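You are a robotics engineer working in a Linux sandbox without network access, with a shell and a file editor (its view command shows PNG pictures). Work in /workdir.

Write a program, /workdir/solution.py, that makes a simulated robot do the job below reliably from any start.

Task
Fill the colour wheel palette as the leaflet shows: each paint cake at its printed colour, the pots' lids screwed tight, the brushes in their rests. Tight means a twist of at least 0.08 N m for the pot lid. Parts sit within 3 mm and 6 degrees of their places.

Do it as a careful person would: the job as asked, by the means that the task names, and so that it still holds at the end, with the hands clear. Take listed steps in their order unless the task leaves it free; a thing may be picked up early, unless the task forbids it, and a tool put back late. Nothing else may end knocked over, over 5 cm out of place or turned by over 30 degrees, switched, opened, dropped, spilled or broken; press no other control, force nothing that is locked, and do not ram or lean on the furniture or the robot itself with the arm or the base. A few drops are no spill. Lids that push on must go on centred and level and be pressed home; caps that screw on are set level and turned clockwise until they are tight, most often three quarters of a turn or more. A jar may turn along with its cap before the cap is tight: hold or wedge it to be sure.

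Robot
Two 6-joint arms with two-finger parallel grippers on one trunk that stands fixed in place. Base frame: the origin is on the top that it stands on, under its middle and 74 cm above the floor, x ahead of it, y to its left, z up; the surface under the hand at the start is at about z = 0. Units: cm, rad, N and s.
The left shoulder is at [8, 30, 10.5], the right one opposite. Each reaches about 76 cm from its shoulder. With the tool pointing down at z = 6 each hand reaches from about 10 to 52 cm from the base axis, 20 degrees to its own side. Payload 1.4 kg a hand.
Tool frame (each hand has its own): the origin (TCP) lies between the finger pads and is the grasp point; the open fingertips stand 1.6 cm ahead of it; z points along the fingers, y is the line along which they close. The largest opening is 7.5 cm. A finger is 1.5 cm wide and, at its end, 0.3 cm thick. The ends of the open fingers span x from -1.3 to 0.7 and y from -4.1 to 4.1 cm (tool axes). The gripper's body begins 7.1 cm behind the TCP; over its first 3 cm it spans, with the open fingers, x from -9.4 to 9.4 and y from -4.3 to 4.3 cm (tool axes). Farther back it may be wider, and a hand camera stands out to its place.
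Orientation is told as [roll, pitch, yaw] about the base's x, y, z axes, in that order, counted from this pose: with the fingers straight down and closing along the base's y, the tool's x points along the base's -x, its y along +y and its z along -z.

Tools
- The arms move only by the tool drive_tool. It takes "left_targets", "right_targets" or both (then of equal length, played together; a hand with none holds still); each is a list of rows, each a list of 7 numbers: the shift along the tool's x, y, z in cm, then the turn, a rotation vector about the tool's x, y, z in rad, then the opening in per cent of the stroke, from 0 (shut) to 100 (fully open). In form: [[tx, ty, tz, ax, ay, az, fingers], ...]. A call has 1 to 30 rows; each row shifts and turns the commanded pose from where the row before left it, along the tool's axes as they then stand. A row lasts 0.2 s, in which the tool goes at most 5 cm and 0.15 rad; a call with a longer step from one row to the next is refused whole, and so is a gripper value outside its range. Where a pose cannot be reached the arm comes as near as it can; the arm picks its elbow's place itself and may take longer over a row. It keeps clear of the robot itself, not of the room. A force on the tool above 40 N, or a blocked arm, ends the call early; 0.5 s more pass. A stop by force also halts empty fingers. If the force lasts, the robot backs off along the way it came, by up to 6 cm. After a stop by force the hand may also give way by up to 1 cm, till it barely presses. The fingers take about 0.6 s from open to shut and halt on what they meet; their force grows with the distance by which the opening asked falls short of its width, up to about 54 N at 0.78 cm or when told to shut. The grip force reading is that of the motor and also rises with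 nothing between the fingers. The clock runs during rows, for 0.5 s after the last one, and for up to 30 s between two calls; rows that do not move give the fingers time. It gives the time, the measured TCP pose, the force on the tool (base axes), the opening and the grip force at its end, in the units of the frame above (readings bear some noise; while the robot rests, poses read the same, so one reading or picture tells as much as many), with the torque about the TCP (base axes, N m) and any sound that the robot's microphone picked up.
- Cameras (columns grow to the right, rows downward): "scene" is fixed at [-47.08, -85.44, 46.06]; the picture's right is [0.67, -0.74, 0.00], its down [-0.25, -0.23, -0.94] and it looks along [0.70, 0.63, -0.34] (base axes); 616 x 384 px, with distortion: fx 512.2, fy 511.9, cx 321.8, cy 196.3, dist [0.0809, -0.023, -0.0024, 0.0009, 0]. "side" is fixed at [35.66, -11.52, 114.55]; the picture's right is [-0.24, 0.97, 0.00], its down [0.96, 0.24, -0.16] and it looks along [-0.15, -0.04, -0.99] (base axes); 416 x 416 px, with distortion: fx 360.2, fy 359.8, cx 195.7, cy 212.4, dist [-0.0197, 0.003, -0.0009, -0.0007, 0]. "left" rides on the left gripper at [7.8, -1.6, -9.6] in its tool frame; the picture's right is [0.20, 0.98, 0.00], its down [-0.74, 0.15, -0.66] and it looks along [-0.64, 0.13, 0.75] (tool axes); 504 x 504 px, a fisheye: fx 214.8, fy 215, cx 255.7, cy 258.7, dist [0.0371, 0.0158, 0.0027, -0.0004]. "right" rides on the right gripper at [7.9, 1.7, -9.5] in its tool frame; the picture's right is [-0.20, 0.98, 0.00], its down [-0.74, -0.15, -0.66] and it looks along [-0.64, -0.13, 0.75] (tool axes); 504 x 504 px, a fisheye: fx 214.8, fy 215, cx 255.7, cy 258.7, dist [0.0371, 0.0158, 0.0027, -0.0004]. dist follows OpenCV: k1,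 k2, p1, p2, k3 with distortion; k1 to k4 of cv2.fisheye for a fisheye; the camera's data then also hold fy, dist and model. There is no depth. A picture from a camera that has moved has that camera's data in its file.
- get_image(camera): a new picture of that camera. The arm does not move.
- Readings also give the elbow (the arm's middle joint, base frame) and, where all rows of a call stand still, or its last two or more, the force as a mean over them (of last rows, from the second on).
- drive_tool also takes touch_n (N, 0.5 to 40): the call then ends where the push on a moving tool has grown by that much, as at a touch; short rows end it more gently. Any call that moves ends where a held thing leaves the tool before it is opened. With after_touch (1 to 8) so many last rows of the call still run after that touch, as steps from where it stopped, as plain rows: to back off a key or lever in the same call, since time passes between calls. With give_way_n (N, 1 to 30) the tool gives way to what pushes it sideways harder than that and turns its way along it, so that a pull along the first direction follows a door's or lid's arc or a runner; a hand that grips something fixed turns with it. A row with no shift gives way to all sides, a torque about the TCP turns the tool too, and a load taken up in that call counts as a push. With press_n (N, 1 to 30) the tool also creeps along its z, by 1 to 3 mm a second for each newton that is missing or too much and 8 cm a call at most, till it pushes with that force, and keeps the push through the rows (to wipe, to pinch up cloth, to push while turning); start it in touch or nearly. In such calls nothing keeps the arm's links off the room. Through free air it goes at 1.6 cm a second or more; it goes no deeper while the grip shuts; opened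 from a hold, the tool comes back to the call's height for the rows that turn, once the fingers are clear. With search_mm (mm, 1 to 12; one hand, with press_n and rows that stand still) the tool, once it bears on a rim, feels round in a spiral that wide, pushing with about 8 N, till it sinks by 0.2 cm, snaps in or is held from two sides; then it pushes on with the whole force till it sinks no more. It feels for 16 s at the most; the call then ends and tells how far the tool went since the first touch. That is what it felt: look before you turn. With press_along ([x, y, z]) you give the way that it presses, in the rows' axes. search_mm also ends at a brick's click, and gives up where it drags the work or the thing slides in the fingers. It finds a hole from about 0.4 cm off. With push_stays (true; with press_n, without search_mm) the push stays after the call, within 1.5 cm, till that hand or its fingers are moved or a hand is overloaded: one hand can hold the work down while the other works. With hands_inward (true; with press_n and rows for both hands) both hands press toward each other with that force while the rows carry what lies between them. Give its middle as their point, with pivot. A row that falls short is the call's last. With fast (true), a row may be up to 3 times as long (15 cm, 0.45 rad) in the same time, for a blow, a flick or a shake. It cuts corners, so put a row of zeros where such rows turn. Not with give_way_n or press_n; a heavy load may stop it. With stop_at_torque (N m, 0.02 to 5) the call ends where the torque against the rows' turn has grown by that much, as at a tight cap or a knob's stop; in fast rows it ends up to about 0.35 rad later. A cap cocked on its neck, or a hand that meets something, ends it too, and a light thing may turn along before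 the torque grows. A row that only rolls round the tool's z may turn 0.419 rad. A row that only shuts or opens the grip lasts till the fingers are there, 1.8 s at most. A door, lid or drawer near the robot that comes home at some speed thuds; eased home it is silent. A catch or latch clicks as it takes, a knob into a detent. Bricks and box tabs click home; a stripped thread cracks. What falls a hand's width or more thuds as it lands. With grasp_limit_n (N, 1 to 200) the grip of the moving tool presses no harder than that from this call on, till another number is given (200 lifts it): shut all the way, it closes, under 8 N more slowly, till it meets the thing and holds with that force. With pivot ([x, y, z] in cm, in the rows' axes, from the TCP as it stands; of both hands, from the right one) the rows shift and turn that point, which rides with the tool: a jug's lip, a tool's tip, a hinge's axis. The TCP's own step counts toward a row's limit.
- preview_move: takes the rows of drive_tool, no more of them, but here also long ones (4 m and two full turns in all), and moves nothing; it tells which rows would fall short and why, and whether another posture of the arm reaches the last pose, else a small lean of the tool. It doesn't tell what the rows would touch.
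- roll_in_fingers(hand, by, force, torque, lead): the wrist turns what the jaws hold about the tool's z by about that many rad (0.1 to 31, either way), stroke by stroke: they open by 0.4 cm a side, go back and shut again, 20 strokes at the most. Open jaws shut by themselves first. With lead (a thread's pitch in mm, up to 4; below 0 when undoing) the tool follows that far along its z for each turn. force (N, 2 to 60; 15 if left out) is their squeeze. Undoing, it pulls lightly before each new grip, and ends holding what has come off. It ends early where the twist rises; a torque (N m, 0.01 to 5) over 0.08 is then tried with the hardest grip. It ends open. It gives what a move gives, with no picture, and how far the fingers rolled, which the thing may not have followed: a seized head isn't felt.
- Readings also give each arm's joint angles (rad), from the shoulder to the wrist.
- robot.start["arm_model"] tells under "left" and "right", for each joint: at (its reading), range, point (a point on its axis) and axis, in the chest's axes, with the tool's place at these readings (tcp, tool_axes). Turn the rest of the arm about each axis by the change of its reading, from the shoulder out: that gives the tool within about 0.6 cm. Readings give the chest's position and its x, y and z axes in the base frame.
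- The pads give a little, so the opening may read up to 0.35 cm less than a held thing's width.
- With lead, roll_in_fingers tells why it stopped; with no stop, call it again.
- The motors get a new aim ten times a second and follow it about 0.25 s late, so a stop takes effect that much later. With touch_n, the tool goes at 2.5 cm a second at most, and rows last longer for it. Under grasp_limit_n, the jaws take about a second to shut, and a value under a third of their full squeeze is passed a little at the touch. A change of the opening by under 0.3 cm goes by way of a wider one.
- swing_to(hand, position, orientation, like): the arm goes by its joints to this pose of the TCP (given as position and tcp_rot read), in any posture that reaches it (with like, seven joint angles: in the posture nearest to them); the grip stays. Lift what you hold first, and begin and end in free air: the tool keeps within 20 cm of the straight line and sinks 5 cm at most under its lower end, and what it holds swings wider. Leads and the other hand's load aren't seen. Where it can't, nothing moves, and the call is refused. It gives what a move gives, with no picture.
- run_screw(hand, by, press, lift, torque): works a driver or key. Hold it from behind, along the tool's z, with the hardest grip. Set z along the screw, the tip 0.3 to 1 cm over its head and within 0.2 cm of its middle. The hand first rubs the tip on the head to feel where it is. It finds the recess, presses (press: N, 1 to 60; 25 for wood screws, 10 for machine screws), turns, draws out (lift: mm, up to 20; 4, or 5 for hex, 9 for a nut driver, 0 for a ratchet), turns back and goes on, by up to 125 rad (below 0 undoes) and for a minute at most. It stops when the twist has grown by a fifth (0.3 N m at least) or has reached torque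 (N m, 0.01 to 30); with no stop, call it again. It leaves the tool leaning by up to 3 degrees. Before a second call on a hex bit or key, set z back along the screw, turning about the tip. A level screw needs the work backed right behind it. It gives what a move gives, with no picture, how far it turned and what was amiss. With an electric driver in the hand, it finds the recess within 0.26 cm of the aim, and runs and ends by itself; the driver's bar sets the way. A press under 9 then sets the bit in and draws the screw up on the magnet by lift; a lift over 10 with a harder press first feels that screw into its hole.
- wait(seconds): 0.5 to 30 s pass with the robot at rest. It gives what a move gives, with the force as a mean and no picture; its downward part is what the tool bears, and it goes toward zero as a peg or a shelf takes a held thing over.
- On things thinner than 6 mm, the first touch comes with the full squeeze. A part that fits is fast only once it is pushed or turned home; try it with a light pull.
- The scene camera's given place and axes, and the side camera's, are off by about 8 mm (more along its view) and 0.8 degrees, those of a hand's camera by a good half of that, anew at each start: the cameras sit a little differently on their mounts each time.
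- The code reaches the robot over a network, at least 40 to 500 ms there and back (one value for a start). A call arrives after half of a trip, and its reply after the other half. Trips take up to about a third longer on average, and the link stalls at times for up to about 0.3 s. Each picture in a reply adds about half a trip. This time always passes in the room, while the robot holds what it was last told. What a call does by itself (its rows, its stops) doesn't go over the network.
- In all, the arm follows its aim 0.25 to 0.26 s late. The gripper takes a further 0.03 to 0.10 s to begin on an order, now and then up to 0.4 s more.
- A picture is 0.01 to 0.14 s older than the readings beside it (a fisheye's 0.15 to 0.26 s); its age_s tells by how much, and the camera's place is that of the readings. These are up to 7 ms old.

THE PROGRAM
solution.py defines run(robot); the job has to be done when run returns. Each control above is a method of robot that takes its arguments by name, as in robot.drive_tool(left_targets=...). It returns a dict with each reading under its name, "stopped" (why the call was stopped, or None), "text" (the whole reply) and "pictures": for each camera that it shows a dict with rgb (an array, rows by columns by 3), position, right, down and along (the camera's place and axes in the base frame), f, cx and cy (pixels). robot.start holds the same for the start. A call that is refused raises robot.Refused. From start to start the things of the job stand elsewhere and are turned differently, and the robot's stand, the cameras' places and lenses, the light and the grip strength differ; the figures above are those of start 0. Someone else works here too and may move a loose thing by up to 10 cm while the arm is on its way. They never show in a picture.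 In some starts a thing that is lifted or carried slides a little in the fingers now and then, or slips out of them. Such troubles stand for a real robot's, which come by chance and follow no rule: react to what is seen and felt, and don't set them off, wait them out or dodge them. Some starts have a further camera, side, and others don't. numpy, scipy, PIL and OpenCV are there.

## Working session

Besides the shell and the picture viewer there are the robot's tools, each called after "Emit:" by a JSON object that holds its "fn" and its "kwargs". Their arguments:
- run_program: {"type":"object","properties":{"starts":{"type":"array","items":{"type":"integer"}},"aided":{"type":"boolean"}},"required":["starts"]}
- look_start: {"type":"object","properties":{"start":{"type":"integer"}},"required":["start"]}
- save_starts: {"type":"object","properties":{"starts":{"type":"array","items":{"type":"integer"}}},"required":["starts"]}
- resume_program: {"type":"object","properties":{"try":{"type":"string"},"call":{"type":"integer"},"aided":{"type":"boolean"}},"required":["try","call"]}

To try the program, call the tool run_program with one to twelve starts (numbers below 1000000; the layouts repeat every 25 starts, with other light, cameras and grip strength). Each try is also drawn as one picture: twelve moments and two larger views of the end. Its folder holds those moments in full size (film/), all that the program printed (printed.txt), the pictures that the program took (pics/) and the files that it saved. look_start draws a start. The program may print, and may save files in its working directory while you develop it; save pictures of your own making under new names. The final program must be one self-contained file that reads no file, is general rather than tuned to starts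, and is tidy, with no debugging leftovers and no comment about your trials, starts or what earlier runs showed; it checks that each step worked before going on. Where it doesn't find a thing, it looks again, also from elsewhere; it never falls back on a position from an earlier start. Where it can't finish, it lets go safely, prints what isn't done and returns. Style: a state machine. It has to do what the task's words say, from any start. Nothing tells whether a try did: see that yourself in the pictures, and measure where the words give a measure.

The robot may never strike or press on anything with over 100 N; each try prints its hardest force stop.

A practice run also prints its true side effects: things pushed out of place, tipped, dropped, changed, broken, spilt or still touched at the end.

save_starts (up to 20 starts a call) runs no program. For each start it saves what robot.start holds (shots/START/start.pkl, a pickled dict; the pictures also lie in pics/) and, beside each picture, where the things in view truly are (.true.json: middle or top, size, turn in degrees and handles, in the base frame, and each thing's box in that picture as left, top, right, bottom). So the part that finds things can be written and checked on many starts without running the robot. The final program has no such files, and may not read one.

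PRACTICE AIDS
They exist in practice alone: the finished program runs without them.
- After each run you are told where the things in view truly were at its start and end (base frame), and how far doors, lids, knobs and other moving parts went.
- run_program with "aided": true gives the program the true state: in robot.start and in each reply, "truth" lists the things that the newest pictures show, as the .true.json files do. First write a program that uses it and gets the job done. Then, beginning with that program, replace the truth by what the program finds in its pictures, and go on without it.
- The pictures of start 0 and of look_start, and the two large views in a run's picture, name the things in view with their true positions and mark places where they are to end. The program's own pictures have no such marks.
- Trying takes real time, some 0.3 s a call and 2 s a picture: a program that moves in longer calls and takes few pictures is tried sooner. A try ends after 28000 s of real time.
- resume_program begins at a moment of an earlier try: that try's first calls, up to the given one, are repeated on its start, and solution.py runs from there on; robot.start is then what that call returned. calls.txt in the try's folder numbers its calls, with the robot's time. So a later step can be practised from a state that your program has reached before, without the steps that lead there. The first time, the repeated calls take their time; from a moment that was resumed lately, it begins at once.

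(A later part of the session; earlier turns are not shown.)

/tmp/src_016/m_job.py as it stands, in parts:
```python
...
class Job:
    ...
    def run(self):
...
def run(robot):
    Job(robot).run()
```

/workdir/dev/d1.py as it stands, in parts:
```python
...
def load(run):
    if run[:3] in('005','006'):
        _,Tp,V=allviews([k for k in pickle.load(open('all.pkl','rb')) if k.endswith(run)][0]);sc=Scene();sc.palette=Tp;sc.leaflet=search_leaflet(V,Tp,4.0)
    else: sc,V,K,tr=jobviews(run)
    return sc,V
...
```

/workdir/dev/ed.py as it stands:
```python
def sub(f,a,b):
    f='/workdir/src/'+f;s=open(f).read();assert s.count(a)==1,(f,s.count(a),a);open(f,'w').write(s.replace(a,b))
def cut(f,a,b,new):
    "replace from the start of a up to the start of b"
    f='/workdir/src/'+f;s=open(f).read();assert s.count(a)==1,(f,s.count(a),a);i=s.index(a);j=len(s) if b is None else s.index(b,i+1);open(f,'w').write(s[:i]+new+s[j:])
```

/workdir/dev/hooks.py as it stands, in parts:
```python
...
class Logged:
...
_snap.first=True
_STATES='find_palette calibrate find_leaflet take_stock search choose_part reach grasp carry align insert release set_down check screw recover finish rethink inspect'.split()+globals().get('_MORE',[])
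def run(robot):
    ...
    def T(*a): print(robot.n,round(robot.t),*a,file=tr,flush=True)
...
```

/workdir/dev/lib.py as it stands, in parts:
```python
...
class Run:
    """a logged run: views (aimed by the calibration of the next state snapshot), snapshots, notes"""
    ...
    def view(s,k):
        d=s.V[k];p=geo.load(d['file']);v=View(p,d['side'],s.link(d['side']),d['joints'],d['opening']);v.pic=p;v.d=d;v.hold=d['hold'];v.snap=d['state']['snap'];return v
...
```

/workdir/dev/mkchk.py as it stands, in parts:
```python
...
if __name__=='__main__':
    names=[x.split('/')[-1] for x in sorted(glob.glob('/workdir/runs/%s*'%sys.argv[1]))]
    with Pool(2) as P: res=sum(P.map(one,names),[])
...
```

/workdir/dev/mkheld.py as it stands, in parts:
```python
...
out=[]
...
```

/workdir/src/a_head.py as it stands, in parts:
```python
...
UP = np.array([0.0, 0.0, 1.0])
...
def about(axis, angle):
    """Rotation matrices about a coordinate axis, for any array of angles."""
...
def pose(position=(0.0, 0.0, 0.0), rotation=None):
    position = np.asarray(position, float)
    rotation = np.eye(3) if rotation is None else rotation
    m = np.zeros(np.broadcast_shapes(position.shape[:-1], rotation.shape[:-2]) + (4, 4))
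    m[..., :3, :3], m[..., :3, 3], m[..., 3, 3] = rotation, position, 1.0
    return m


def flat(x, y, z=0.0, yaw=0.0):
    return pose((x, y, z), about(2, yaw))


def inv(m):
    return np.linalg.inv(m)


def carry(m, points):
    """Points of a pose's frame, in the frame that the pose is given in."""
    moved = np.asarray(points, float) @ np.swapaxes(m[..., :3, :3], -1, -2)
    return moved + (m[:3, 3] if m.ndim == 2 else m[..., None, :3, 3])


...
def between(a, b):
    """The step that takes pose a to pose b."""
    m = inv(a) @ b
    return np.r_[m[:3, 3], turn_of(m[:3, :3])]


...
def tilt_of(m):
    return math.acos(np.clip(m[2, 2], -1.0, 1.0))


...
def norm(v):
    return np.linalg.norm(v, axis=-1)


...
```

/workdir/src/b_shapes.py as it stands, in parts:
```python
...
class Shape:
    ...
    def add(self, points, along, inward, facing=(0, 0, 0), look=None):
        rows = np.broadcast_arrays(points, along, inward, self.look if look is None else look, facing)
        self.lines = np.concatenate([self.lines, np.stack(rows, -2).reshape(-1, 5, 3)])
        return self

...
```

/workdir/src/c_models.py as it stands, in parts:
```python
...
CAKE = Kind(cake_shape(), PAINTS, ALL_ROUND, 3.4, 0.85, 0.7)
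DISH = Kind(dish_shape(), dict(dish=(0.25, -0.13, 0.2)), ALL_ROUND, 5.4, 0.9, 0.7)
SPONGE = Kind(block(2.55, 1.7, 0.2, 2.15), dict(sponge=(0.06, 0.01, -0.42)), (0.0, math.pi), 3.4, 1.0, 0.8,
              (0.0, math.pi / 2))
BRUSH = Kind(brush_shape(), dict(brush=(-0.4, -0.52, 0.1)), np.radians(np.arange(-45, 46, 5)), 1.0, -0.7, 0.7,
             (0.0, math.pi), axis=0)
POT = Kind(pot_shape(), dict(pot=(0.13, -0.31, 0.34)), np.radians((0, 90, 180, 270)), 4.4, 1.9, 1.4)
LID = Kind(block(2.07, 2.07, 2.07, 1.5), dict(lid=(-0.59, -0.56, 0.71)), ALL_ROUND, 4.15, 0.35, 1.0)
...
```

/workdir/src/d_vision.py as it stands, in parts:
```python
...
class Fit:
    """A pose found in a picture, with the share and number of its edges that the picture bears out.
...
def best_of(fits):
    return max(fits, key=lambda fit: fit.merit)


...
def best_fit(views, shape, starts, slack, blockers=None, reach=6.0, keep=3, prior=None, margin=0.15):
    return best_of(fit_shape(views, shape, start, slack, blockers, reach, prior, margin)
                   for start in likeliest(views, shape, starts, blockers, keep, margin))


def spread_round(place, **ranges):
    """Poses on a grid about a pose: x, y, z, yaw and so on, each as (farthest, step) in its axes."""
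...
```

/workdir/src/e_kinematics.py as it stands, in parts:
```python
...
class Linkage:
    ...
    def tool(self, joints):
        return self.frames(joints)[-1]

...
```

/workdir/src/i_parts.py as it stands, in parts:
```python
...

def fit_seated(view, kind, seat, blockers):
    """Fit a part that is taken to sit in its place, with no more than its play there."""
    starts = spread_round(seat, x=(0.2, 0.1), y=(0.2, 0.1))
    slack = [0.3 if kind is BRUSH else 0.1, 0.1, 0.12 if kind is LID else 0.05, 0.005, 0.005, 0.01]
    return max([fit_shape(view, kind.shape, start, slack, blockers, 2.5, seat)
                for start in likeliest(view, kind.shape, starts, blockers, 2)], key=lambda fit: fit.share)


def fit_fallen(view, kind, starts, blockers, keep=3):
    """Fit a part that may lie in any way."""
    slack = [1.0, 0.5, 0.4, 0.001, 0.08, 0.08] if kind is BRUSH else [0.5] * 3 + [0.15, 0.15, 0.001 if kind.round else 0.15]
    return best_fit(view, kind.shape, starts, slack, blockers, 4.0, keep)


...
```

```bash
cd /workdir/dev && cat > ins1.py <<'E'
from ed import *
cut('i_parts.py','def fit_seated(','def fit_fallen(','''def fit_held(view, kind, hold, way):
    """Fit a part in the fingers, where it was taken or has slid to; also tells whether it has swung round."""
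    frame, taken = flat(0, 0, 0, way), view.tool @ hold

    def fit(swing, starts, prior):
        slack = abs(frame[:3, :3]) @ np.array([(0.25, 0.004), (0.05, swing), (0.25, 0.004 if kind.round else 0.04)])
        return best_fit(view, kind.shape, starts @ inv(frame), slack.T.ravel(), None, 2.5, 4, prior, -0.05)

    kept = fit(0.06 if kind is BRUSH else 0.02, spread_round(taken @ frame, x=(0.9, 0.12), z=(0.6, 0.2)), taken)
    if kept.share > 0.7:
        return kept, False
    middle = pose(kind.middle)
    swung = best_of(fit(0.06, spread_round(taken @ frame @ middle @ pose(rotation=about(1, swing)), x=(1.0, 0.2),
                                           z=(0.8, 0.2)) @ inv(middle), None) for swing in (-0.6, -0.4, -0.2, 0.2, 0.4, 0.6))
    return (swung, True) if swung.merit > kept.merit + 0.12 else (kept, False)


def fit_seated(views, kind, seat, blockers):
    """Fit a part that is taken to sit in its place, with no more than its play there."""
    slack = [0.4 if kind is BRUSH else 0.1, 0.1, 0.12 if kind is LID else 0.05, 0.005, 0.005, 0.02]
    starts = spread_round(seat, x=(2 * slack[0], 0.1), y=(0.2, 0.1))
    return best_fit(views, kind.shape, starts, slack, blockers, 2.5, 2, seat)


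''')
E
python ins1.py; (python mkheld.py 016 100 101 102 103 104 105 & python mkheld.py 016 107 108 111 119 120; wait); cat > t24.py <<'E'
from lib import *
import lib
from multiprocessing import Pool
D=sum([pickle.load(open(f,'rb')) for f in glob.glob('/tmp/held_016_*.pkl')],[])
KN=dict(dish=DISH,pot=POT,sponge=SPONGE,brush=BRUSH,lid=LID)
def one(run):
    R=Run(run);out=[]
    for d in D:
        if d['run']!=run or d['cnt']>3: continue
        v=R.view(d['k']);kind=KN.get(d['name'],CAKE);fits=[];bf=lib.best_fit
        def rec(*a,**k): fits.append(bf(*a,**k));return fits[-1]
        lib.best_fit=rec;t=time.time();f,sw=fit_held(v,kind,d['pick']['hold'],d['pick']['way']);lib.best_fit=bf
        w=best_of(fits[1:]) if len(fits)>1 else Fit(f.place)
        err=None if d['true'] is None else (inv(v.tool)[:3,:3]@(carry(f.place,UP*kind.height/2)-d['true']))
        out.append(dict(run=run[-3:],n=d['n'],name=d['name'],fallen=d['pick']['fallen'],share=fits[0].share,merit=fits[0].merit,wm=w.merit,wt=math.degrees(tilt_of(inv(d['pal'])@w.place)),kt=math.degrees(tilt_of(inv(d['pal'])@fits[0].place)),sw=sw,tt=d['t'] and d['t']['tilt'],off=between(v.tool@d['pick']['hold'],f.place),err=err,t=time.time()-t))
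    return out
if __name__=='__main__':
    with Pool(2) as P: O=sum(P.map(one,sorted({d['run'] for d in D}),1),[])
    pickle.dump(O,open('/tmp/t24.pkl','wb'))
    for nm in ['cake']+list(KN):
        S=[o for o in O if (o['name']==nm or nm=='cake' and o['name'] not in KN) and not o['fallen']]
        print(nm,len(S),'share',np.percentile([o['share'] for o in S],[0,2,10,50]),'off sd',np.std([o['off'] for o in S],0),'swung',sum(o['sw'] for o in S),'t %.2f'%np.mean([o['t'] for o in S]))
    for o in O:
        if o['wm']>o['merit']+.05 or o['tt'] and abs(o['tt']-o['kt'])>7: print(o['run'],o['n'],o['name'],o['fallen'],'share %.2f merit %.2f wide %.2f tilts kept %d wide %d true'%(o['share'],o['merit'],o['wm'],o['kt'],o['wt']),o['tt'])
E
time python t24.py
```

```text
673
678
cake 465 share [0.457 0.656 0.824 0.939] off sd [0.191 0.021 0.176 0.001 0.013 0.   ] swung 0 t 0.03
dish 40 share [0.501 0.558 0.679 0.76 ] off sd [0.149 0.032 0.069 0.003 0.024 0.   ] swung 0 t 0.08
pot 56 share [0.562 0.617 0.741 0.809] off sd [0.144 0.021 0.062 0.003 0.017 0.028] swung 0 t 0.07
sponge 33 share [0.539 0.631 0.859 0.932] off sd [0.088 0.081 0.409 0.015 0.014 0.032] swung 1 t 0.04
brush 48 share [0.721 0.724 0.753 0.881] off sd [0.237 0.052 0.236 0.    0.044 0.008] swung 0 t 0.05
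lid 49 share [0.706 0.719 0.764 0.816] off sd [0.115 0.014 0.065 0.001 0.012 0.   ] swung 0 t 0.03
100 150 red False share 0.68 merit 0.62 wide 0.72 tilts kept 1 wide 12 true 0
100 153 red False share 0.66 merit 0.59 wide 0.65 tilts kept 3 wide 14 true 5
100 239 orange True share 0.46 merit 0.26 wide 0.83 tilts kept 1 wide 23 true 22
100 242 orange True share 0.47 merit 0.29 wide 0.80 tilts kept 22 wide 0 true 2
100 246 orange True share 0.40 merit 0.28 wide 0.80 tilts kept 22 wide 0 true 2
100 307 green True share 0.58 merit 0.33 wide 0.82 tilts kept 1 wide 21 true 21
100 310 green True share 0.56 merit 0.33 wide 0.80 tilts kept 20 wide 1 true 2
100 314 green True share 0.53 merit 0.33 wide 0.80 tilts kept 21 wide 1 true 2
100 344 teal True share 0.55 merit 0.34 wide 0.84 tilts kept 1 wide 21 true 21
100 347 teal True share 0.53 merit 0.32 wide 0.82 tilts kept 19 wide 0 true 1
100 352 teal True share 0.57 merit 0.35 wide 0.83 tilts kept 20 wide 1 true 3
100 402 blue True share 0.51 merit 0.31 wide 0.84 tilts kept 1 wide 21 true 21
100 405 blue True share 0.55 merit 0.34 wide 0.78 tilts kept 20 wide 1 true 2
100 410 blue True share 0.53 merit 0.38 wide 0.82 tilts kept 21 wide 1 true 2
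100 424 blue True share 0.51 merit 0.32 wide 0.83 tilts kept 1 wide 22 true 22
100 427 blue True share 0.41 merit 0.30 wide 0.81 tilts kept 22 wide 0 true 1
100 432 blue True share 0.51 merit 0.30 wide 0.81 tilts kept 23 wide 1 true 2
100 489 grey True share 0.63 merit 0.46 wide 0.73 tilts kept 1 wide 14 true 13
100 492 grey True share 0.60 merit 0.45 wide 0.69 tilts kept 13 wide 1 true 4
100 495 grey True share 0.60 merit 0.48 wide 0.68 tilts kept 14 wide 2 true 4
100 577 grey True share 0.78 merit 0.59 wide 0.00 tilts kept 0 wide 0 true 9
100 580 grey True share 0.81 merit 0.64 wide 0.00 tilts kept 2 wide 2 true 10
100 721 white True share 0.61 merit 0.33 wide 0.55 tilts kept 1 wide 14 true 13
100 724 white True share 0.57 merit 0.37 wide 0.55 tilts kept 12 wide 0 true 2
100 726 white True share 0.59 merit 0.37 wide 0.61 tilts kept 12 wide 0 true 2
101 255 teal True share 0.64 merit 0.28 wide 0.70 tilts kept 0 wide 22 true 22
101 336 blue True share 0.54 merit 0.34 wide 0.83 tilts kept 0 wide 22 true 21
101 339 blue True share 0.49 merit 0.34 wide 0.79 tilts kept 21 wide 0 true 1
101 343 blue True share 0.44 merit 0.34 wide 0.82 tilts kept 21 wide 1 true 2
101 464 purple True share 0.60 merit 0.40 wide 0.82 tilts kept 1 wide 19 true 19
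101 467 purple True share 0.54 merit 0.33 wide 0.81 tilts kept 19 wide 0 true 2
101 471 purple True share 0.58 merit 0.33 wide 0.77 tilts kept 21 wide 0 true 2
101 584 black True share 0.53 merit 0.39 wide 0.74 tilts kept 1 wide 20 true 20
101 587 black True share 0.54 merit 0.39 wide 0.76 tilts kept 20 wide 1 true 3
101 591 black True share 0.61 merit 0.46 wide 0.79 tilts kept 21 wide 1 true 1
102 222 yellow True share 0.37 merit 0.27 wide 0.85 tilts kept 1 wide 23 true 22
102 225 yellow True share 0.40 merit 0.27 wide 0.76 tilts kept 22 wide 0 true 2
102 230 yellow True share 0.51 merit 0.33 wide 0.83 tilts kept 22 wide 0 true 2
102 305 blue True share 0.54 merit 0.35 wide 0.82 tilts kept 1 wide 22 true 22
102 308 blue True share 0.52 merit 0.31 wide 0.82 tilts kept 22 wide 0 true 2
102 312 blue True share 0.48 merit 0.30 wide 0.81 tilts kept 22 wide 0 true 2
102 352 blue True share 0.49 merit 0.30 wide 0.83 tilts kept 1 wide 22 true 21
102 355 blue True share 0.51 merit 0.28 wide 0.82 tilts kept 21 wide 0 true 2
102 359 blue True share 0.49 merit 0.31 wide 0.82 tilts kept 21 wide 0 true 2
102 411 blue True share 0.53 merit 0.35 wide 0.74 tilts kept 1 wide 20 true 21
102 414 blue True share 0.49 merit 0.29 wide 0.76 tilts kept 21 wide 1 true 2
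102 419 blue True share 0.50 merit 0.33 wide 0.75 tilts kept 20 wide 1 true 4
103 170 red True share 0.49 merit 0.31 wide 0.85 tilts kept 1 wide 22 true 21
103 173 red True share 0.50 merit 0.26 wide 0.78 tilts kept 22 wide 0 true 2
103 178 red True share 0.56 merit 0.29 wide 0.83 tilts kept 22 wide 1 true 2
103 233 yellow True share 0.52 merit 0.35 wide 0.82 tilts kept 0 wide 21 true 20
103 236 yellow True share 0.55 merit 0.29 wide 0.77 tilts kept 21 wide 0 true 2
103 238 yellow True share 0.49 merit 0.28 wide 0.81 tilts kept 20 wide 0 true 1
103 252 yellow True share 0.44 merit 0.26 wide 0.83 tilts kept 0 wide 22 true 22
103 255 yellow True share 0.53 merit 0.36 wide 0.73 tilts kept 22 wide 4 true 5
103 260 yellow True share 0.56 merit 0.37 wide 0.77 tilts kept 19 wide 0 true 2
103 314 green True share 0.56 merit 0.36 wide 0.85 tilts kept 1 wide 20 true 19
103 317 green True share 0.43 merit 0.30 wide 0.82 tilts kept 20 wide 0 true 2
103 322 green True share 0.43 merit 0.30 wide 0.81 tilts kept 21 wide 1 true 2
103 380 blue True share 0.50 merit 0.29 wide 0.79 tilts kept 0 wide 22 true 22
103 383 blue True share 0.48 merit 0.28 wide 0.82 tilts kept 22 wide 0 true 1
103 388 blue True share 0.52 merit 0.30 wide 0.80 tilts kept 23 wide 1 true 2
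103 420 purple True share 0.57 merit 0.38 wide 0.78 tilts kept 1 wide 20 true 19
103 423 purple True share 0.46 merit 0.33 wide 0.80 tilts kept 20 wide 0 true 2
103 427 purple True share 0.60 merit 0.35 wide 0.79 tilts kept 20 wide 1 true 3
103 515 black True share 0.59 merit 0.43 wide 0.85 tilts kept 1 wide 19 true 19
103 520 black True share 0.61 merit 0.44 wide 0.82 tilts kept 8 wide 10 true 10
103 525 black True share 0.63 merit 0.50 wide 0.83 tilts kept 9 wide 8 true 8
103 619 black True share 0.55 merit 0.33 wide 0.77 tilts kept 0 wide 21 true 21
103 622 black True share 0.63 merit 0.36 wide 0.79 tilts kept 21 wide 0 true 1
103 626 black True share 0.64 merit 0.40 wide 0.80 tilts kept 22 wide 0 true 2
104 153 red True share 0.55 merit 0.30 wide 0.83 tilts kept 0 wide 22 true 21
104 156 red True share 0.44 merit 0.24 wide 0.70 tilts kept 22 wide 0 true 2
104 161 red True share 0.53 merit 0.29 wide 0.79 tilts kept 22 wide 1 true 3
104 234 yellow True share 0.40 merit 0.30 wide 0.84 tilts kept 0 wide 23 true 23
104 237 yellow True share 0.38 merit 0.26 wide 0.78 tilts kept 24 wide 0 true 1
104 240 yellow True share 0.46 merit 0.29 wide 0.79 tilts kept 25 wide 1 true 3
104 257 yellow True share 0.47 merit 0.33 wide 0.85 tilts kept 1 wide 22 true 22
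104 260 yellow True share 0.44 merit 0.28 wide 0.78 tilts kept 22 wide 0 true 1
104 263 yellow True share 0.41 merit 0.26 wide 0.79 tilts kept 22 wide 1 true 2
104 277 yellow True share 0.44 merit 0.26 wide 0.64 tilts kept 1 wide 17 true 18
104 280 yellow True share 0.43 merit 0.26 wide 0.56 tilts kept 16 wide 0 true 3
104 284 yellow True share 0.48 merit 0.31 wide 0.60 tilts kept 19 wide 0 true 4
104 299 yellow True share 0.49 merit 0.33 wide 0.85 tilts kept 0 wide 20 true 20
104 385 teal True share 0.68 merit 0.44 wide 0.79 tilts kept 2 wide 13 true 13
104 390 teal True share 0.69 merit 0.49 wide 0.84 tilts kept 4 wide 6 true 6
104 393 teal True share 0.59 merit 0.35 wide 0.75 tilts kept 12 wide 1 true 2
104 437 blue True share 0.38 merit 0.23 wide 0.71 tilts kept 0 wide 22 true 22
104 440 blue True share 0.48 merit 0.24 wide 0.61 tilts kept 21 wide 0 true 2
104 444 blue True share 0.53 merit 0.26 wide 0.60 tilts kept 21 wide 0 true 2
104 616 black True share 0.48 merit 0.37 wide 0.78 tilts kept 0 wide 22 true 21
104 619 black True share 0.44 merit 0.32 wide 0.66 tilts kept 22 wide 0 true 1
104 624 black True share 0.55 merit 0.38 wide 0.75 tilts kept 23 wide 1 true 3
104 673 white True share 0.70 merit 0.36 wide 0.47 tilts kept 0 wide 6 true 6
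105 147 pink True share 0.40 merit 0.22 wide 0.76 tilts kept 1 wide 22 true 22
105 150 pink True share 0.40 merit 0.25 wide 0.71 tilts kept 21 wide 0 true 2
105 154 pink True share 0.43 merit 0.26 wide 0.70 tilts kept 21 wide 0 true 1
105 202 pink True share 0.52 merit 0.24 wide 0.72 tilts kept 0 wide 19 true 19
105 205 pink True share 0.53 merit 0.31 wide 0.73 tilts kept 18 wide 2 true 4
105 209 pink True share 0.48 merit 0.27 wide 0.71 tilts kept 18 wide 0 true 2
105 251 pink True share 0.65 merit 0.40 wide 0.80 tilts kept 1 wide 12 true 12
105 253 pink True share 0.62 merit 0.40 wide 0.79 tilts kept 1 wide 12 true 12
105 256 pink True share 0.63 merit 0.43 wide 0.80 tilts kept 10 wide 1 true 3
105 430 orange True share 0.41 merit 0.27 wide 0.77 tilts kept 1 wide 21 true 21
105 433 orange True share 0.41 merit 0.28 wide 0.73 tilts kept 21 wide 1 true 3
105 438 orange True share 0.35 merit 0.26 wide 0.74 tilts kept 20 wide 1 true 2
105 454 orange True share 0.51 merit 0.27 wide 0.80 tilts kept 1 wide 20 true 20
105 457 orange True share 0.36 merit 0.26 wide 0.74 tilts kept 20 wide 0 true 3
105 462 orange True share 0.49 merit 0.27 wide 0.76 tilts kept 20 wide 1 true 2
105 513 yellow True share 0.43 merit 0.24 wide 0.61 tilts kept 2 wide 23 true 23
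105 516 yellow True share 0.40 merit 0.25 wide 0.62 tilts kept 21 wide 0 true 2
105 520 yellow True share 0.48 merit 0.29 wide 0.66 tilts kept 21 wide 0 true 2
105 623 blue True share 0.48 merit 0.33 wide 0.75 tilts kept 1 wide 21 true 21
105 626 blue True share 0.52 merit 0.31 wide 0.75 tilts kept 20 wide 0 true 1
105 630 blue True share 0.53 merit 0.31 wide 0.74 tilts kept 20 wide 0 true 2
105 676 blue True share 0.61 merit 0.37 wide 0.79 tilts kept 1 wide 22 true 21
105 679 blue True share 0.48 merit 0.30 wide 0.67 tilts kept 21 wide 0 true 2
105 683 blue True share 0.46 merit 0.28 wide 0.74 tilts kept 21 wide 1 true 2
105 730 blue True share 0.50 merit 0.34 wide 0.70 tilts kept 1 wide 23 true 22
105 733 blue True share 0.56 merit 0.30 wide 0.68 tilts kept 21 wide 0 true 2
105 737 blue True share 0.52 merit 0.29 wide 0.73 tilts kept 21 wide 0 true 2
105 865 purple True share 0.43 merit 0.28 wide 0.69 tilts kept 1 wide 17 true 17
105 868 purple True share 0.64 merit 0.41 wide 0.64 tilts kept 17 wide 11 true 14
105 915 purple True share 0.44 merit 0.30 wide 0.76 tilts kept 1 wide 18 true 18
105 918 purple True share 0.47 merit 0.25 wide 0.68 tilts kept 17 wide 0 true 1
105 922 purple True share 0.47 merit 0.27 wide 0.71 tilts kept 17 wide 0 true 1
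105 1177 white False share 0.52 merit 0.34 wide 0.39 tilts kept 0 wide 9 true 35
105 1192 white False share 0.55 merit 0.32 wide 0.39 tilts kept 0 wide 10 true 35
105 1209 white False share 0.55 merit 0.30 wide 0.39 tilts kept 0 wide 11 true 35
105 1214 white False share 0.53 merit 0.32 wide 0.40 tilts kept 11 wide 29 true 35
105 1219 white False share 0.53 merit 0.33 wide 0.40 tilts kept 10 wide 19 true 35
105 1251 white False share 0.56 merit 0.26 wide 0.35 tilts kept 0 wide 8 true 35
105 1256 white False share 0.46 merit 0.28 wide 0.39 tilts kept 11 wide 44 true 35
105 1261 white False share 0.49 merit 0.30 wide 0.38 tilts kept 10 wide 39 true 34
107 209 yellow True share 0.48 merit 0.33 wide 0.83 tilts kept 1 wide 21 true 20
107 212 yellow True share 0.41 merit 0.25 wide 0.75 tilts kept 20 wide 1 true 3
107 216 yellow True share 0.44 merit 0.28 wide 0.81 tilts kept 22 wide 1 true 2
107 234 yellow True share 0.41 merit 0.31 wide 0.84 tilts kept 1 wide 22 true 21
107 237 yellow True share 0.50 merit 0.29 wide 0.76 tilts kept 22 wide 0 true 2
107 240 yellow True share 0.45 merit 0.28 wide 0.79 tilts kept 22 wide 1 true 2
107 301 teal True share 0.58 merit 0.33 wide 0.86 tilts kept 0 wide 22 true 22
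107 304 teal True share 0.42 merit 0.31 wide 0.81 tilts kept 22 wide 0 true 2
107 309 teal True share 0.43 merit 0.29 wide 0.82 tilts kept 22 wide 0 true 1
107 348 blue True share 0.54 merit 0.35 wide 0.83 tilts kept 1 wide 21 true 20
107 351 blue True share 0.46 merit 0.31 wide 0.81 tilts kept 20 wide 0 true 1
107 355 blue True share 0.54 merit 0.34 wide 0.78 tilts kept 20 wide 2 true 3
107 376 blue True share 0.51 merit 0.36 wide 0.73 tilts kept 1 wide 19 true 19
107 379 blue True share 0.56 merit 0.39 wide 0.72 tilts kept 18 wide 0 true 3
107 383 blue True share 0.46 merit 0.37 wide 0.74 tilts kept 19 wide 1 true 3
107 400 blue True share 0.57 merit 0.36 wide 0.84 tilts kept 1 wide 21 true 20
107 403 blue True share 0.43 merit 0.31 wide 0.82 tilts kept 20 wide 0 true 2
107 407 blue True share 0.47 merit 0.32 wide 0.82 tilts kept 21 wide 1 true 2
107 423 blue True share 0.58 merit 0.35 wide 0.84 tilts kept 1 wide 20 true 19
107 457 blue True share 0.53 merit 0.37 wide 0.84 tilts kept 1 wide 21 true 21
107 460 blue True share 0.43 merit 0.31 wide 0.79 tilts kept 21 wide 0 true 2
107 463 blue True share 0.52 merit 0.33 wide 0.80 tilts kept 21 wide 1 true 2
107 626 white True share 0.59 merit 0.34 wide 0.50 tilts kept 0 wide 23 true 24
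107 629 white True share 0.47 merit 0.34 wide 0.42 tilts kept 24 wide 57 true 2
107 633 white True share 0.61 merit 0.37 wide 0.45 tilts kept 25 wide 5 true 1
107 674 white True share 0.59 merit 0.35 wide 0.57 tilts kept 1 wide 18 true 18
107 677 white True share 0.54 merit 0.37 wide 0.57 tilts kept 18 wide 0 true 1
107 682 white True share 0.53 merit 0.32 wide 0.57 tilts kept 19 wide 1 true 1
108 151 red True share 0.48 merit 0.30 wide 0.81 tilts kept 1 wide 21 true 20
108 154 red True share 0.43 merit 0.24 wide 0.75 tilts kept 20 wide 0 true 1
108 159 red True share 0.39 merit 0.25 wide 0.79 tilts kept 20 wide 1 true 2
108 194 orange True share 0.46 merit 0.30 wide 0.83 tilts kept 1 wide 21 true 20
108 197 orange True share 0.42 merit 0.28 wide 0.80 tilts kept 19 wide 0 true 2
108 202 orange True share 0.44 merit 0.28 wide 0.81 tilts kept 20 wide 1 true 2
108 260 green True share 0.47 merit 0.29 wide 0.83 tilts kept 1 wide 21 true 20
108 263 green True share 0.41 merit 0.26 wide 0.79 tilts kept 21 wide 0 true 2
108 266 green True share 0.51 merit 0.30 wide 0.81 tilts kept 22 wide 1 true 2
108 321 teal True share 0.44 merit 0.28 wide 0.84 tilts kept 1 wide 21 true 21
108 324 teal True share 0.45 merit 0.25 wide 0.80 tilts kept 22 wide 0 true 2
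108 327 teal True share 0.49 merit 0.29 wide 0.80 tilts kept 22 wide 1 true 2
108 360 blue True share 0.53 merit 0.31 wide 0.81 tilts kept 0 wide 21 true 21
108 363 blue True share 0.50 merit 0.28 wide 0.80 tilts kept 21 wide 1 true 2
108 368 blue True share 0.49 merit 0.31 wide 0.81 tilts kept 20 wide 0 true 2
108 404 purple True share 0.58 merit 0.34 wide 0.81 tilts kept 1 wide 23 true 23
108 407 purple True share 0.47 merit 0.26 wide 0.79 tilts kept 24 wide 0 true 2
108 410 purple True share 0.44 merit 0.29 wide 0.80 tilts kept 24 wide 0 true 2
108 425 purple True share 0.53 merit 0.34 wide 0.79 tilts kept 1 wide 22 true 22
108 428 purple True share 0.51 merit 0.30 wide 0.81 tilts kept 22 wide 1 true 2
108 432 purple True share 0.50 merit 0.31 wide 0.82 tilts kept 22 wide 0 true 2
108 522 grey True share 0.73 merit 0.51 wide 0.00 tilts kept 1 wide 1 true 10
108 525 grey True share 0.68 merit 0.48 wide 0.74 tilts kept 10 wide 1 true 3
108 565 brown True share 0.49 merit 0.32 wide 0.83 tilts kept 0 wide 22 true 22
108 568 brown True share 0.49 merit 0.32 wide 0.79 tilts kept 21 wide 0 true 2
108 571 brown True share 0.59 merit 0.35 wide 0.79 tilts kept 22 wide 1 true 2
108 688 white True share 0.46 merit 0.30 wide 0.46 tilts kept 1 wide 19 true 21
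108 691 white True share 0.49 merit 0.34 wide 0.49 tilts kept 19 wide 55 true 4
108 694 white True share 0.55 merit 0.35 wide 0.42 tilts kept 20 wide 0 true 5
108 792 white True share 0.64 merit 0.36 wide 0.57 tilts kept 0 wide 11 true 11
108 795 white True share 0.64 merit 0.31 wide 0.60 tilts kept 12 wide 1 true 3
108 799 white True share 0.57 merit 0.34 wide 0.57 tilts kept 11 wide 0 true 2
111 136 pink False share 0.65 merit 0.56 wide 0.63 tilts kept 5 wide 7 true 6
111 138 pink False share 0.65 merit 0.57 wide 0.65 tilts kept 5 wide 15 true 6
111 237 green True share 0.44 merit 0.27 wide 0.80 tilts kept 1 wide 21 true 21
111 240 green True share 0.42 merit 0.26 wide 0.78 tilts kept 21 wide 0 true 2
111 243 green True share 0.48 merit 0.29 wide 0.78 tilts kept 22 wide 0 true 1
111 315 teal True share 0.45 merit 0.23 wide 0.77 tilts kept 0 wide 21 true 21
111 360 teal True share 0.49 merit 0.31 wide 0.80 tilts kept 1 wide 20 true 20
111 363 teal True share 0.59 merit 0.32 wide 0.74 tilts kept 20 wide 1 true 2
111 365 teal True share 0.52 merit 0.31 wide 0.74 tilts kept 20 wide 1 true 2
111 411 blue True share 0.35 merit 0.22 wide 0.76 tilts kept 0 wide 21 true 21
111 414 blue True share 0.47 merit 0.24 wide 0.68 tilts kept 21 wide 0 true 1
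111 418 blue True share 0.37 merit 0.23 wide 0.70 tilts kept 21 wide 0 true 1
111 453 blue True share 0.36 merit 0.26 wide 0.83 tilts kept 0 wide 22 true 21
111 456 blue True share 0.40 merit 0.26 wide 0.81 tilts kept 21 wide 0 true 2
111 459 blue True share 0.50 merit 0.28 wide 0.82 tilts kept 22 wide 1 true 2
111 509 purple True share 0.46 merit 0.27 wide 0.85 tilts kept 0 wide 21 true 20
111 512 purple True share 0.43 merit 0.27 wide 0.80 tilts kept 22 wide 1 true 2
111 515 purple True share 0.56 merit 0.29 wide 0.82 tilts kept 23 wide 1 true 3
111 711 white True share 0.39 merit 0.23 wide 0.48 tilts kept 0 wide 21 true 21
119 148 pink True share 0.49 merit 0.35 wide 0.82 tilts kept 1 wide 22 true 22
119 151 pink True share 0.55 merit 0.30 wide 0.83 tilts kept 22 wide 0 true 1
119 156 pink True share 0.55 merit 0.31 wide 0.83 tilts kept 23 wide 0 true 2
119 259 green True share 0.49 merit 0.33 wide 0.83 tilts kept 1 wide 20 true 20
119 262 green True share 0.45 merit 0.30 wide 0.78 tilts kept 19 wide 1 true 3
119 266 green True share 0.46 merit 0.32 wide 0.78 tilts kept 20 wide 1 true 2
119 320 blue True share 0.59 merit 0.29 wide 0.84 tilts kept 1 wide 21 true 21
119 323 blue True share 0.44 merit 0.28 wide 0.79 tilts kept 21 wide 0 true 1
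119 328 blue True share 0.45 merit 0.30 wide 0.80 tilts kept 21 wide 1 true 2
119 453 white True share 0.71 merit 0.47 wide 0.00 tilts kept 0 wide 0 true 35
119 457 white True share 0.58 merit 0.33 wide 0.57 tilts kept 5 wide 31 true 31
119 461 white True share 0.51 merit 0.28 wide 0.53 tilts kept 2 wide 39 true 39
120 172 pink True share 0.81 merit 0.65 wide 0.00 tilts kept 2 wide 2 true 10
120 238 red True share 0.37 merit 0.30 wide 0.86 tilts kept 1 wide 23 true 22
120 241 red True share 0.42 merit 0.28 wide 0.81 tilts kept 22 wide 1 true 2
120 246 red True share 0.43 merit 0.27 wide 0.82 tilts kept 23 wide 0 true 2
120 312 yellow True share 0.69 merit 0.59 wide 0.78 tilts kept 3 wide 10 true 13
120 317 yellow True share 0.69 merit 0.56 wide 0.79 tilts kept 6 wide 3 true 5
120 321 yellow True share 0.65 merit 0.57 wide 0.81 tilts kept 6 wide 2 true 5
120 336 yellow True share 0.42 merit 0.38 wide 0.83 tilts kept 0 wide 26 true 26
120 340 yellow True share 0.49 merit 0.40 wide 0.85 tilts kept 2 wide 24 true 24
120 387 yellow True share 0.57 merit 0.50 wide 0.85 tilts kept 0 wide 20 true 19
120 392 yellow True share 0.55 merit 0.49 wide 0.83 tilts kept 4 wide 23 true 23
120 397 yellow True share 0.54 merit 0.49 wide 0.85 tilts kept 2 wide 22 true 22
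120 494 green True share 0.52 merit 0.42 wide 0.81 tilts kept 0 wide 23 true 23
120 499 green True share 0.53 merit 0.43 wide 0.82 tilts kept 1 wide 22 true 21
120 716 teal True share 0.65 merit 0.53 wide 0.81 tilts kept 0 wide 23 true 21
120 719 teal True share 0.70 merit 0.56 wide 0.81 tilts kept 3 wide 20 true 19
120 795 teal True share 0.50 merit 0.43 wide 0.84 tilts kept 0 wide 22 true 22
120 798 teal True share 0.52 merit 0.44 wide 0.82 tilts kept 0 wide 22 true 21
120 864 teal True share 0.54 merit 0.48 wide 0.80 tilts kept 0 wide 20 true 20
120 868 teal True share 0.49 merit 0.45 wide 0.81 tilts kept 1 wide 21 true 21
120 1239 black True share 0.58 merit 0.34 wide 0.72 tilts kept 1 wide 16 true 15
120 1492 white False share 0.69 merit 0.53 wide 0.61 tilts kept 4 wide 36 true 3
120 1620 sponge False share 0.68 merit 0.47 wide 0.69 tilts kept 4 wide 1 true None
120 1625 sponge False share 0.54 merit 0.44 wide 0.53 tilts kept 2 wide 6 true None
real	0m42.581s
user	1m18.694s
sys	0m0.472s
```

```bash
cd /workdir/dev && python - <<'E'
from ed import *
sub('i_parts.py','if kept.share > 0.7:','if kept.share > 0.8:')
E
cat > moved.py <<'E'
from lib import *
for name in sorted(glob.glob('/workdir/runs/%s*'%sys.argv[1])):
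    R=Run(name.split('/')[-1]);last={};out=[];touched=set()
    for t in R.L[0][2].get('truth',[]):
        if 'pot' not in t['name']: last[t['name']]=(0,t)
    for d in R.V:
        sn=d['state']['snap']
        if d['state']['name'] in('align','set_down','check') and sn['part'] is not None: touched.add(sn['parts'][sn['part']]['name'])
        for t in d['truth']:
            n=t['name']
            if 'pot' in n or n.split()[0] in touched or 'dish' in n and 'dish' in touched: continue
            if n in last and norm(np.subtract(t['centre'],last[n][1]['centre']))>.25: out.append('%s %d-%d by %s yaw %d'%(n.split()[0],last[n][0],d['n'],np.subtract(t['centre'],last[n][1]['centre']).round(1),t['yaw']-last[n][1]['yaw']))
            last[n]=(d['n'],t)
    print(name[-3:],out[:6])
E
python moved.py 016
```

```text
100 ['yellow 45-48 by [0.1 8.9 0. ] yaw 1']
101 []
102 []
103 []
104 []
105 ['white 1049-1060 by [-5.1 -7.7  2. ] yaw -20']
106 []
107 []
108 []
111 ['white 649-654 by [-3.8 -3.4  0. ] yaw -7']
119 []
120 []
```

```bash
cd /workdir/runs && for r in 016*; do echo -n "${r: -3}: "; awk '/ lid /{l=1} l&&/turned|!!|verdict lid|plan lid/' $r/trace.txt | sed 's/ \+/ /g; s/Setback//; s/final True cost//' | cut -d' ' -f3-8 | cut -c1-42 | tr '\n' '|'; echo; done
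```

```text
100: plan lid right  3.9 pitch|turned 9.7 0.81|verdict lid 0.85 70 [-0.04 0.06|plan lid right  4.3 pitch|turned 9.9 0.61|verdict lid 0.86 70 [-0.11 -0.01|
101: plan lid right  4.0 pitch|turned 10.1 0.5|verdict lid 0.78 64 [-0.01 0.03|plan lid right  3.8 pitch|turned 9.5 0.3|verdict lid 0.83 68 [ 0.11|
102: plan lid right  5.0 pitch|turned 9.7 0.63|verdict lid 0.88 73 [ 0.02|plan lid right  6.7 pitch|turned 9.7 0.6|verdict lid 0.76 63 [-0.01 0.01|
103: plan lid right  3.9 pitch|turned 9.9 0.5|verdict lid 0.9 74 [-0.06 0.07|plan lid right  3.8 pitch|turned 10.1 0.65|verdict lid 0.94 74 [-0.1 0.07|
104: plan lid right  3.9 pitch|!! ('the palette is not to|turned 10.3 0.42|verdict lid 0.83 68 [-0.04 0.04|plan lid right  3.7 pitch|turned 9.3 0.32|verdict lid 0.79 65 [ 0.06|
105: 
106: 
107: plan lid right  3.9 pitch|turned 9.7 0.3|verdict lid 0.8 66 [-0.05 0.07|plan lid right  3.8 pitch|turned 9.9 0.64|verdict lid 0.83 67 [-0.1 -0.03|
108: plan lid right  3.9 pitch|turned 9.9 0.75|verdict lid 0.88 72 [-0.02 0.08|plan lid right  3.8 pitch|turned 9.7 0.73|verdict lid 0.85 69 [-0.07 -0.04|
111: plan lid right  6.2 pitch|turned 9.9 0.58|!! ('the palette is not to|!! ('no hand can take it|!! ('no hand can take it|!! ('no hand can take it|
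119: plan lid right  3.8 pitch|turned 9.9 0.45|verdict lid 0.74 61 [-0.01 0.04|plan lid right  3.7 pitch|turned 9.9 0.57|verdict lid 0.88 71 [-0.03 -0.06|
120: plan lid right  3.7 pitch|turned 9.8 0.81|verdict lid 0.85 70 [-0.03 -0.08|plan lid right  3.8 pitch|turned 10.0 0.45|verdict lid 0.83 68 [ 0.|
```

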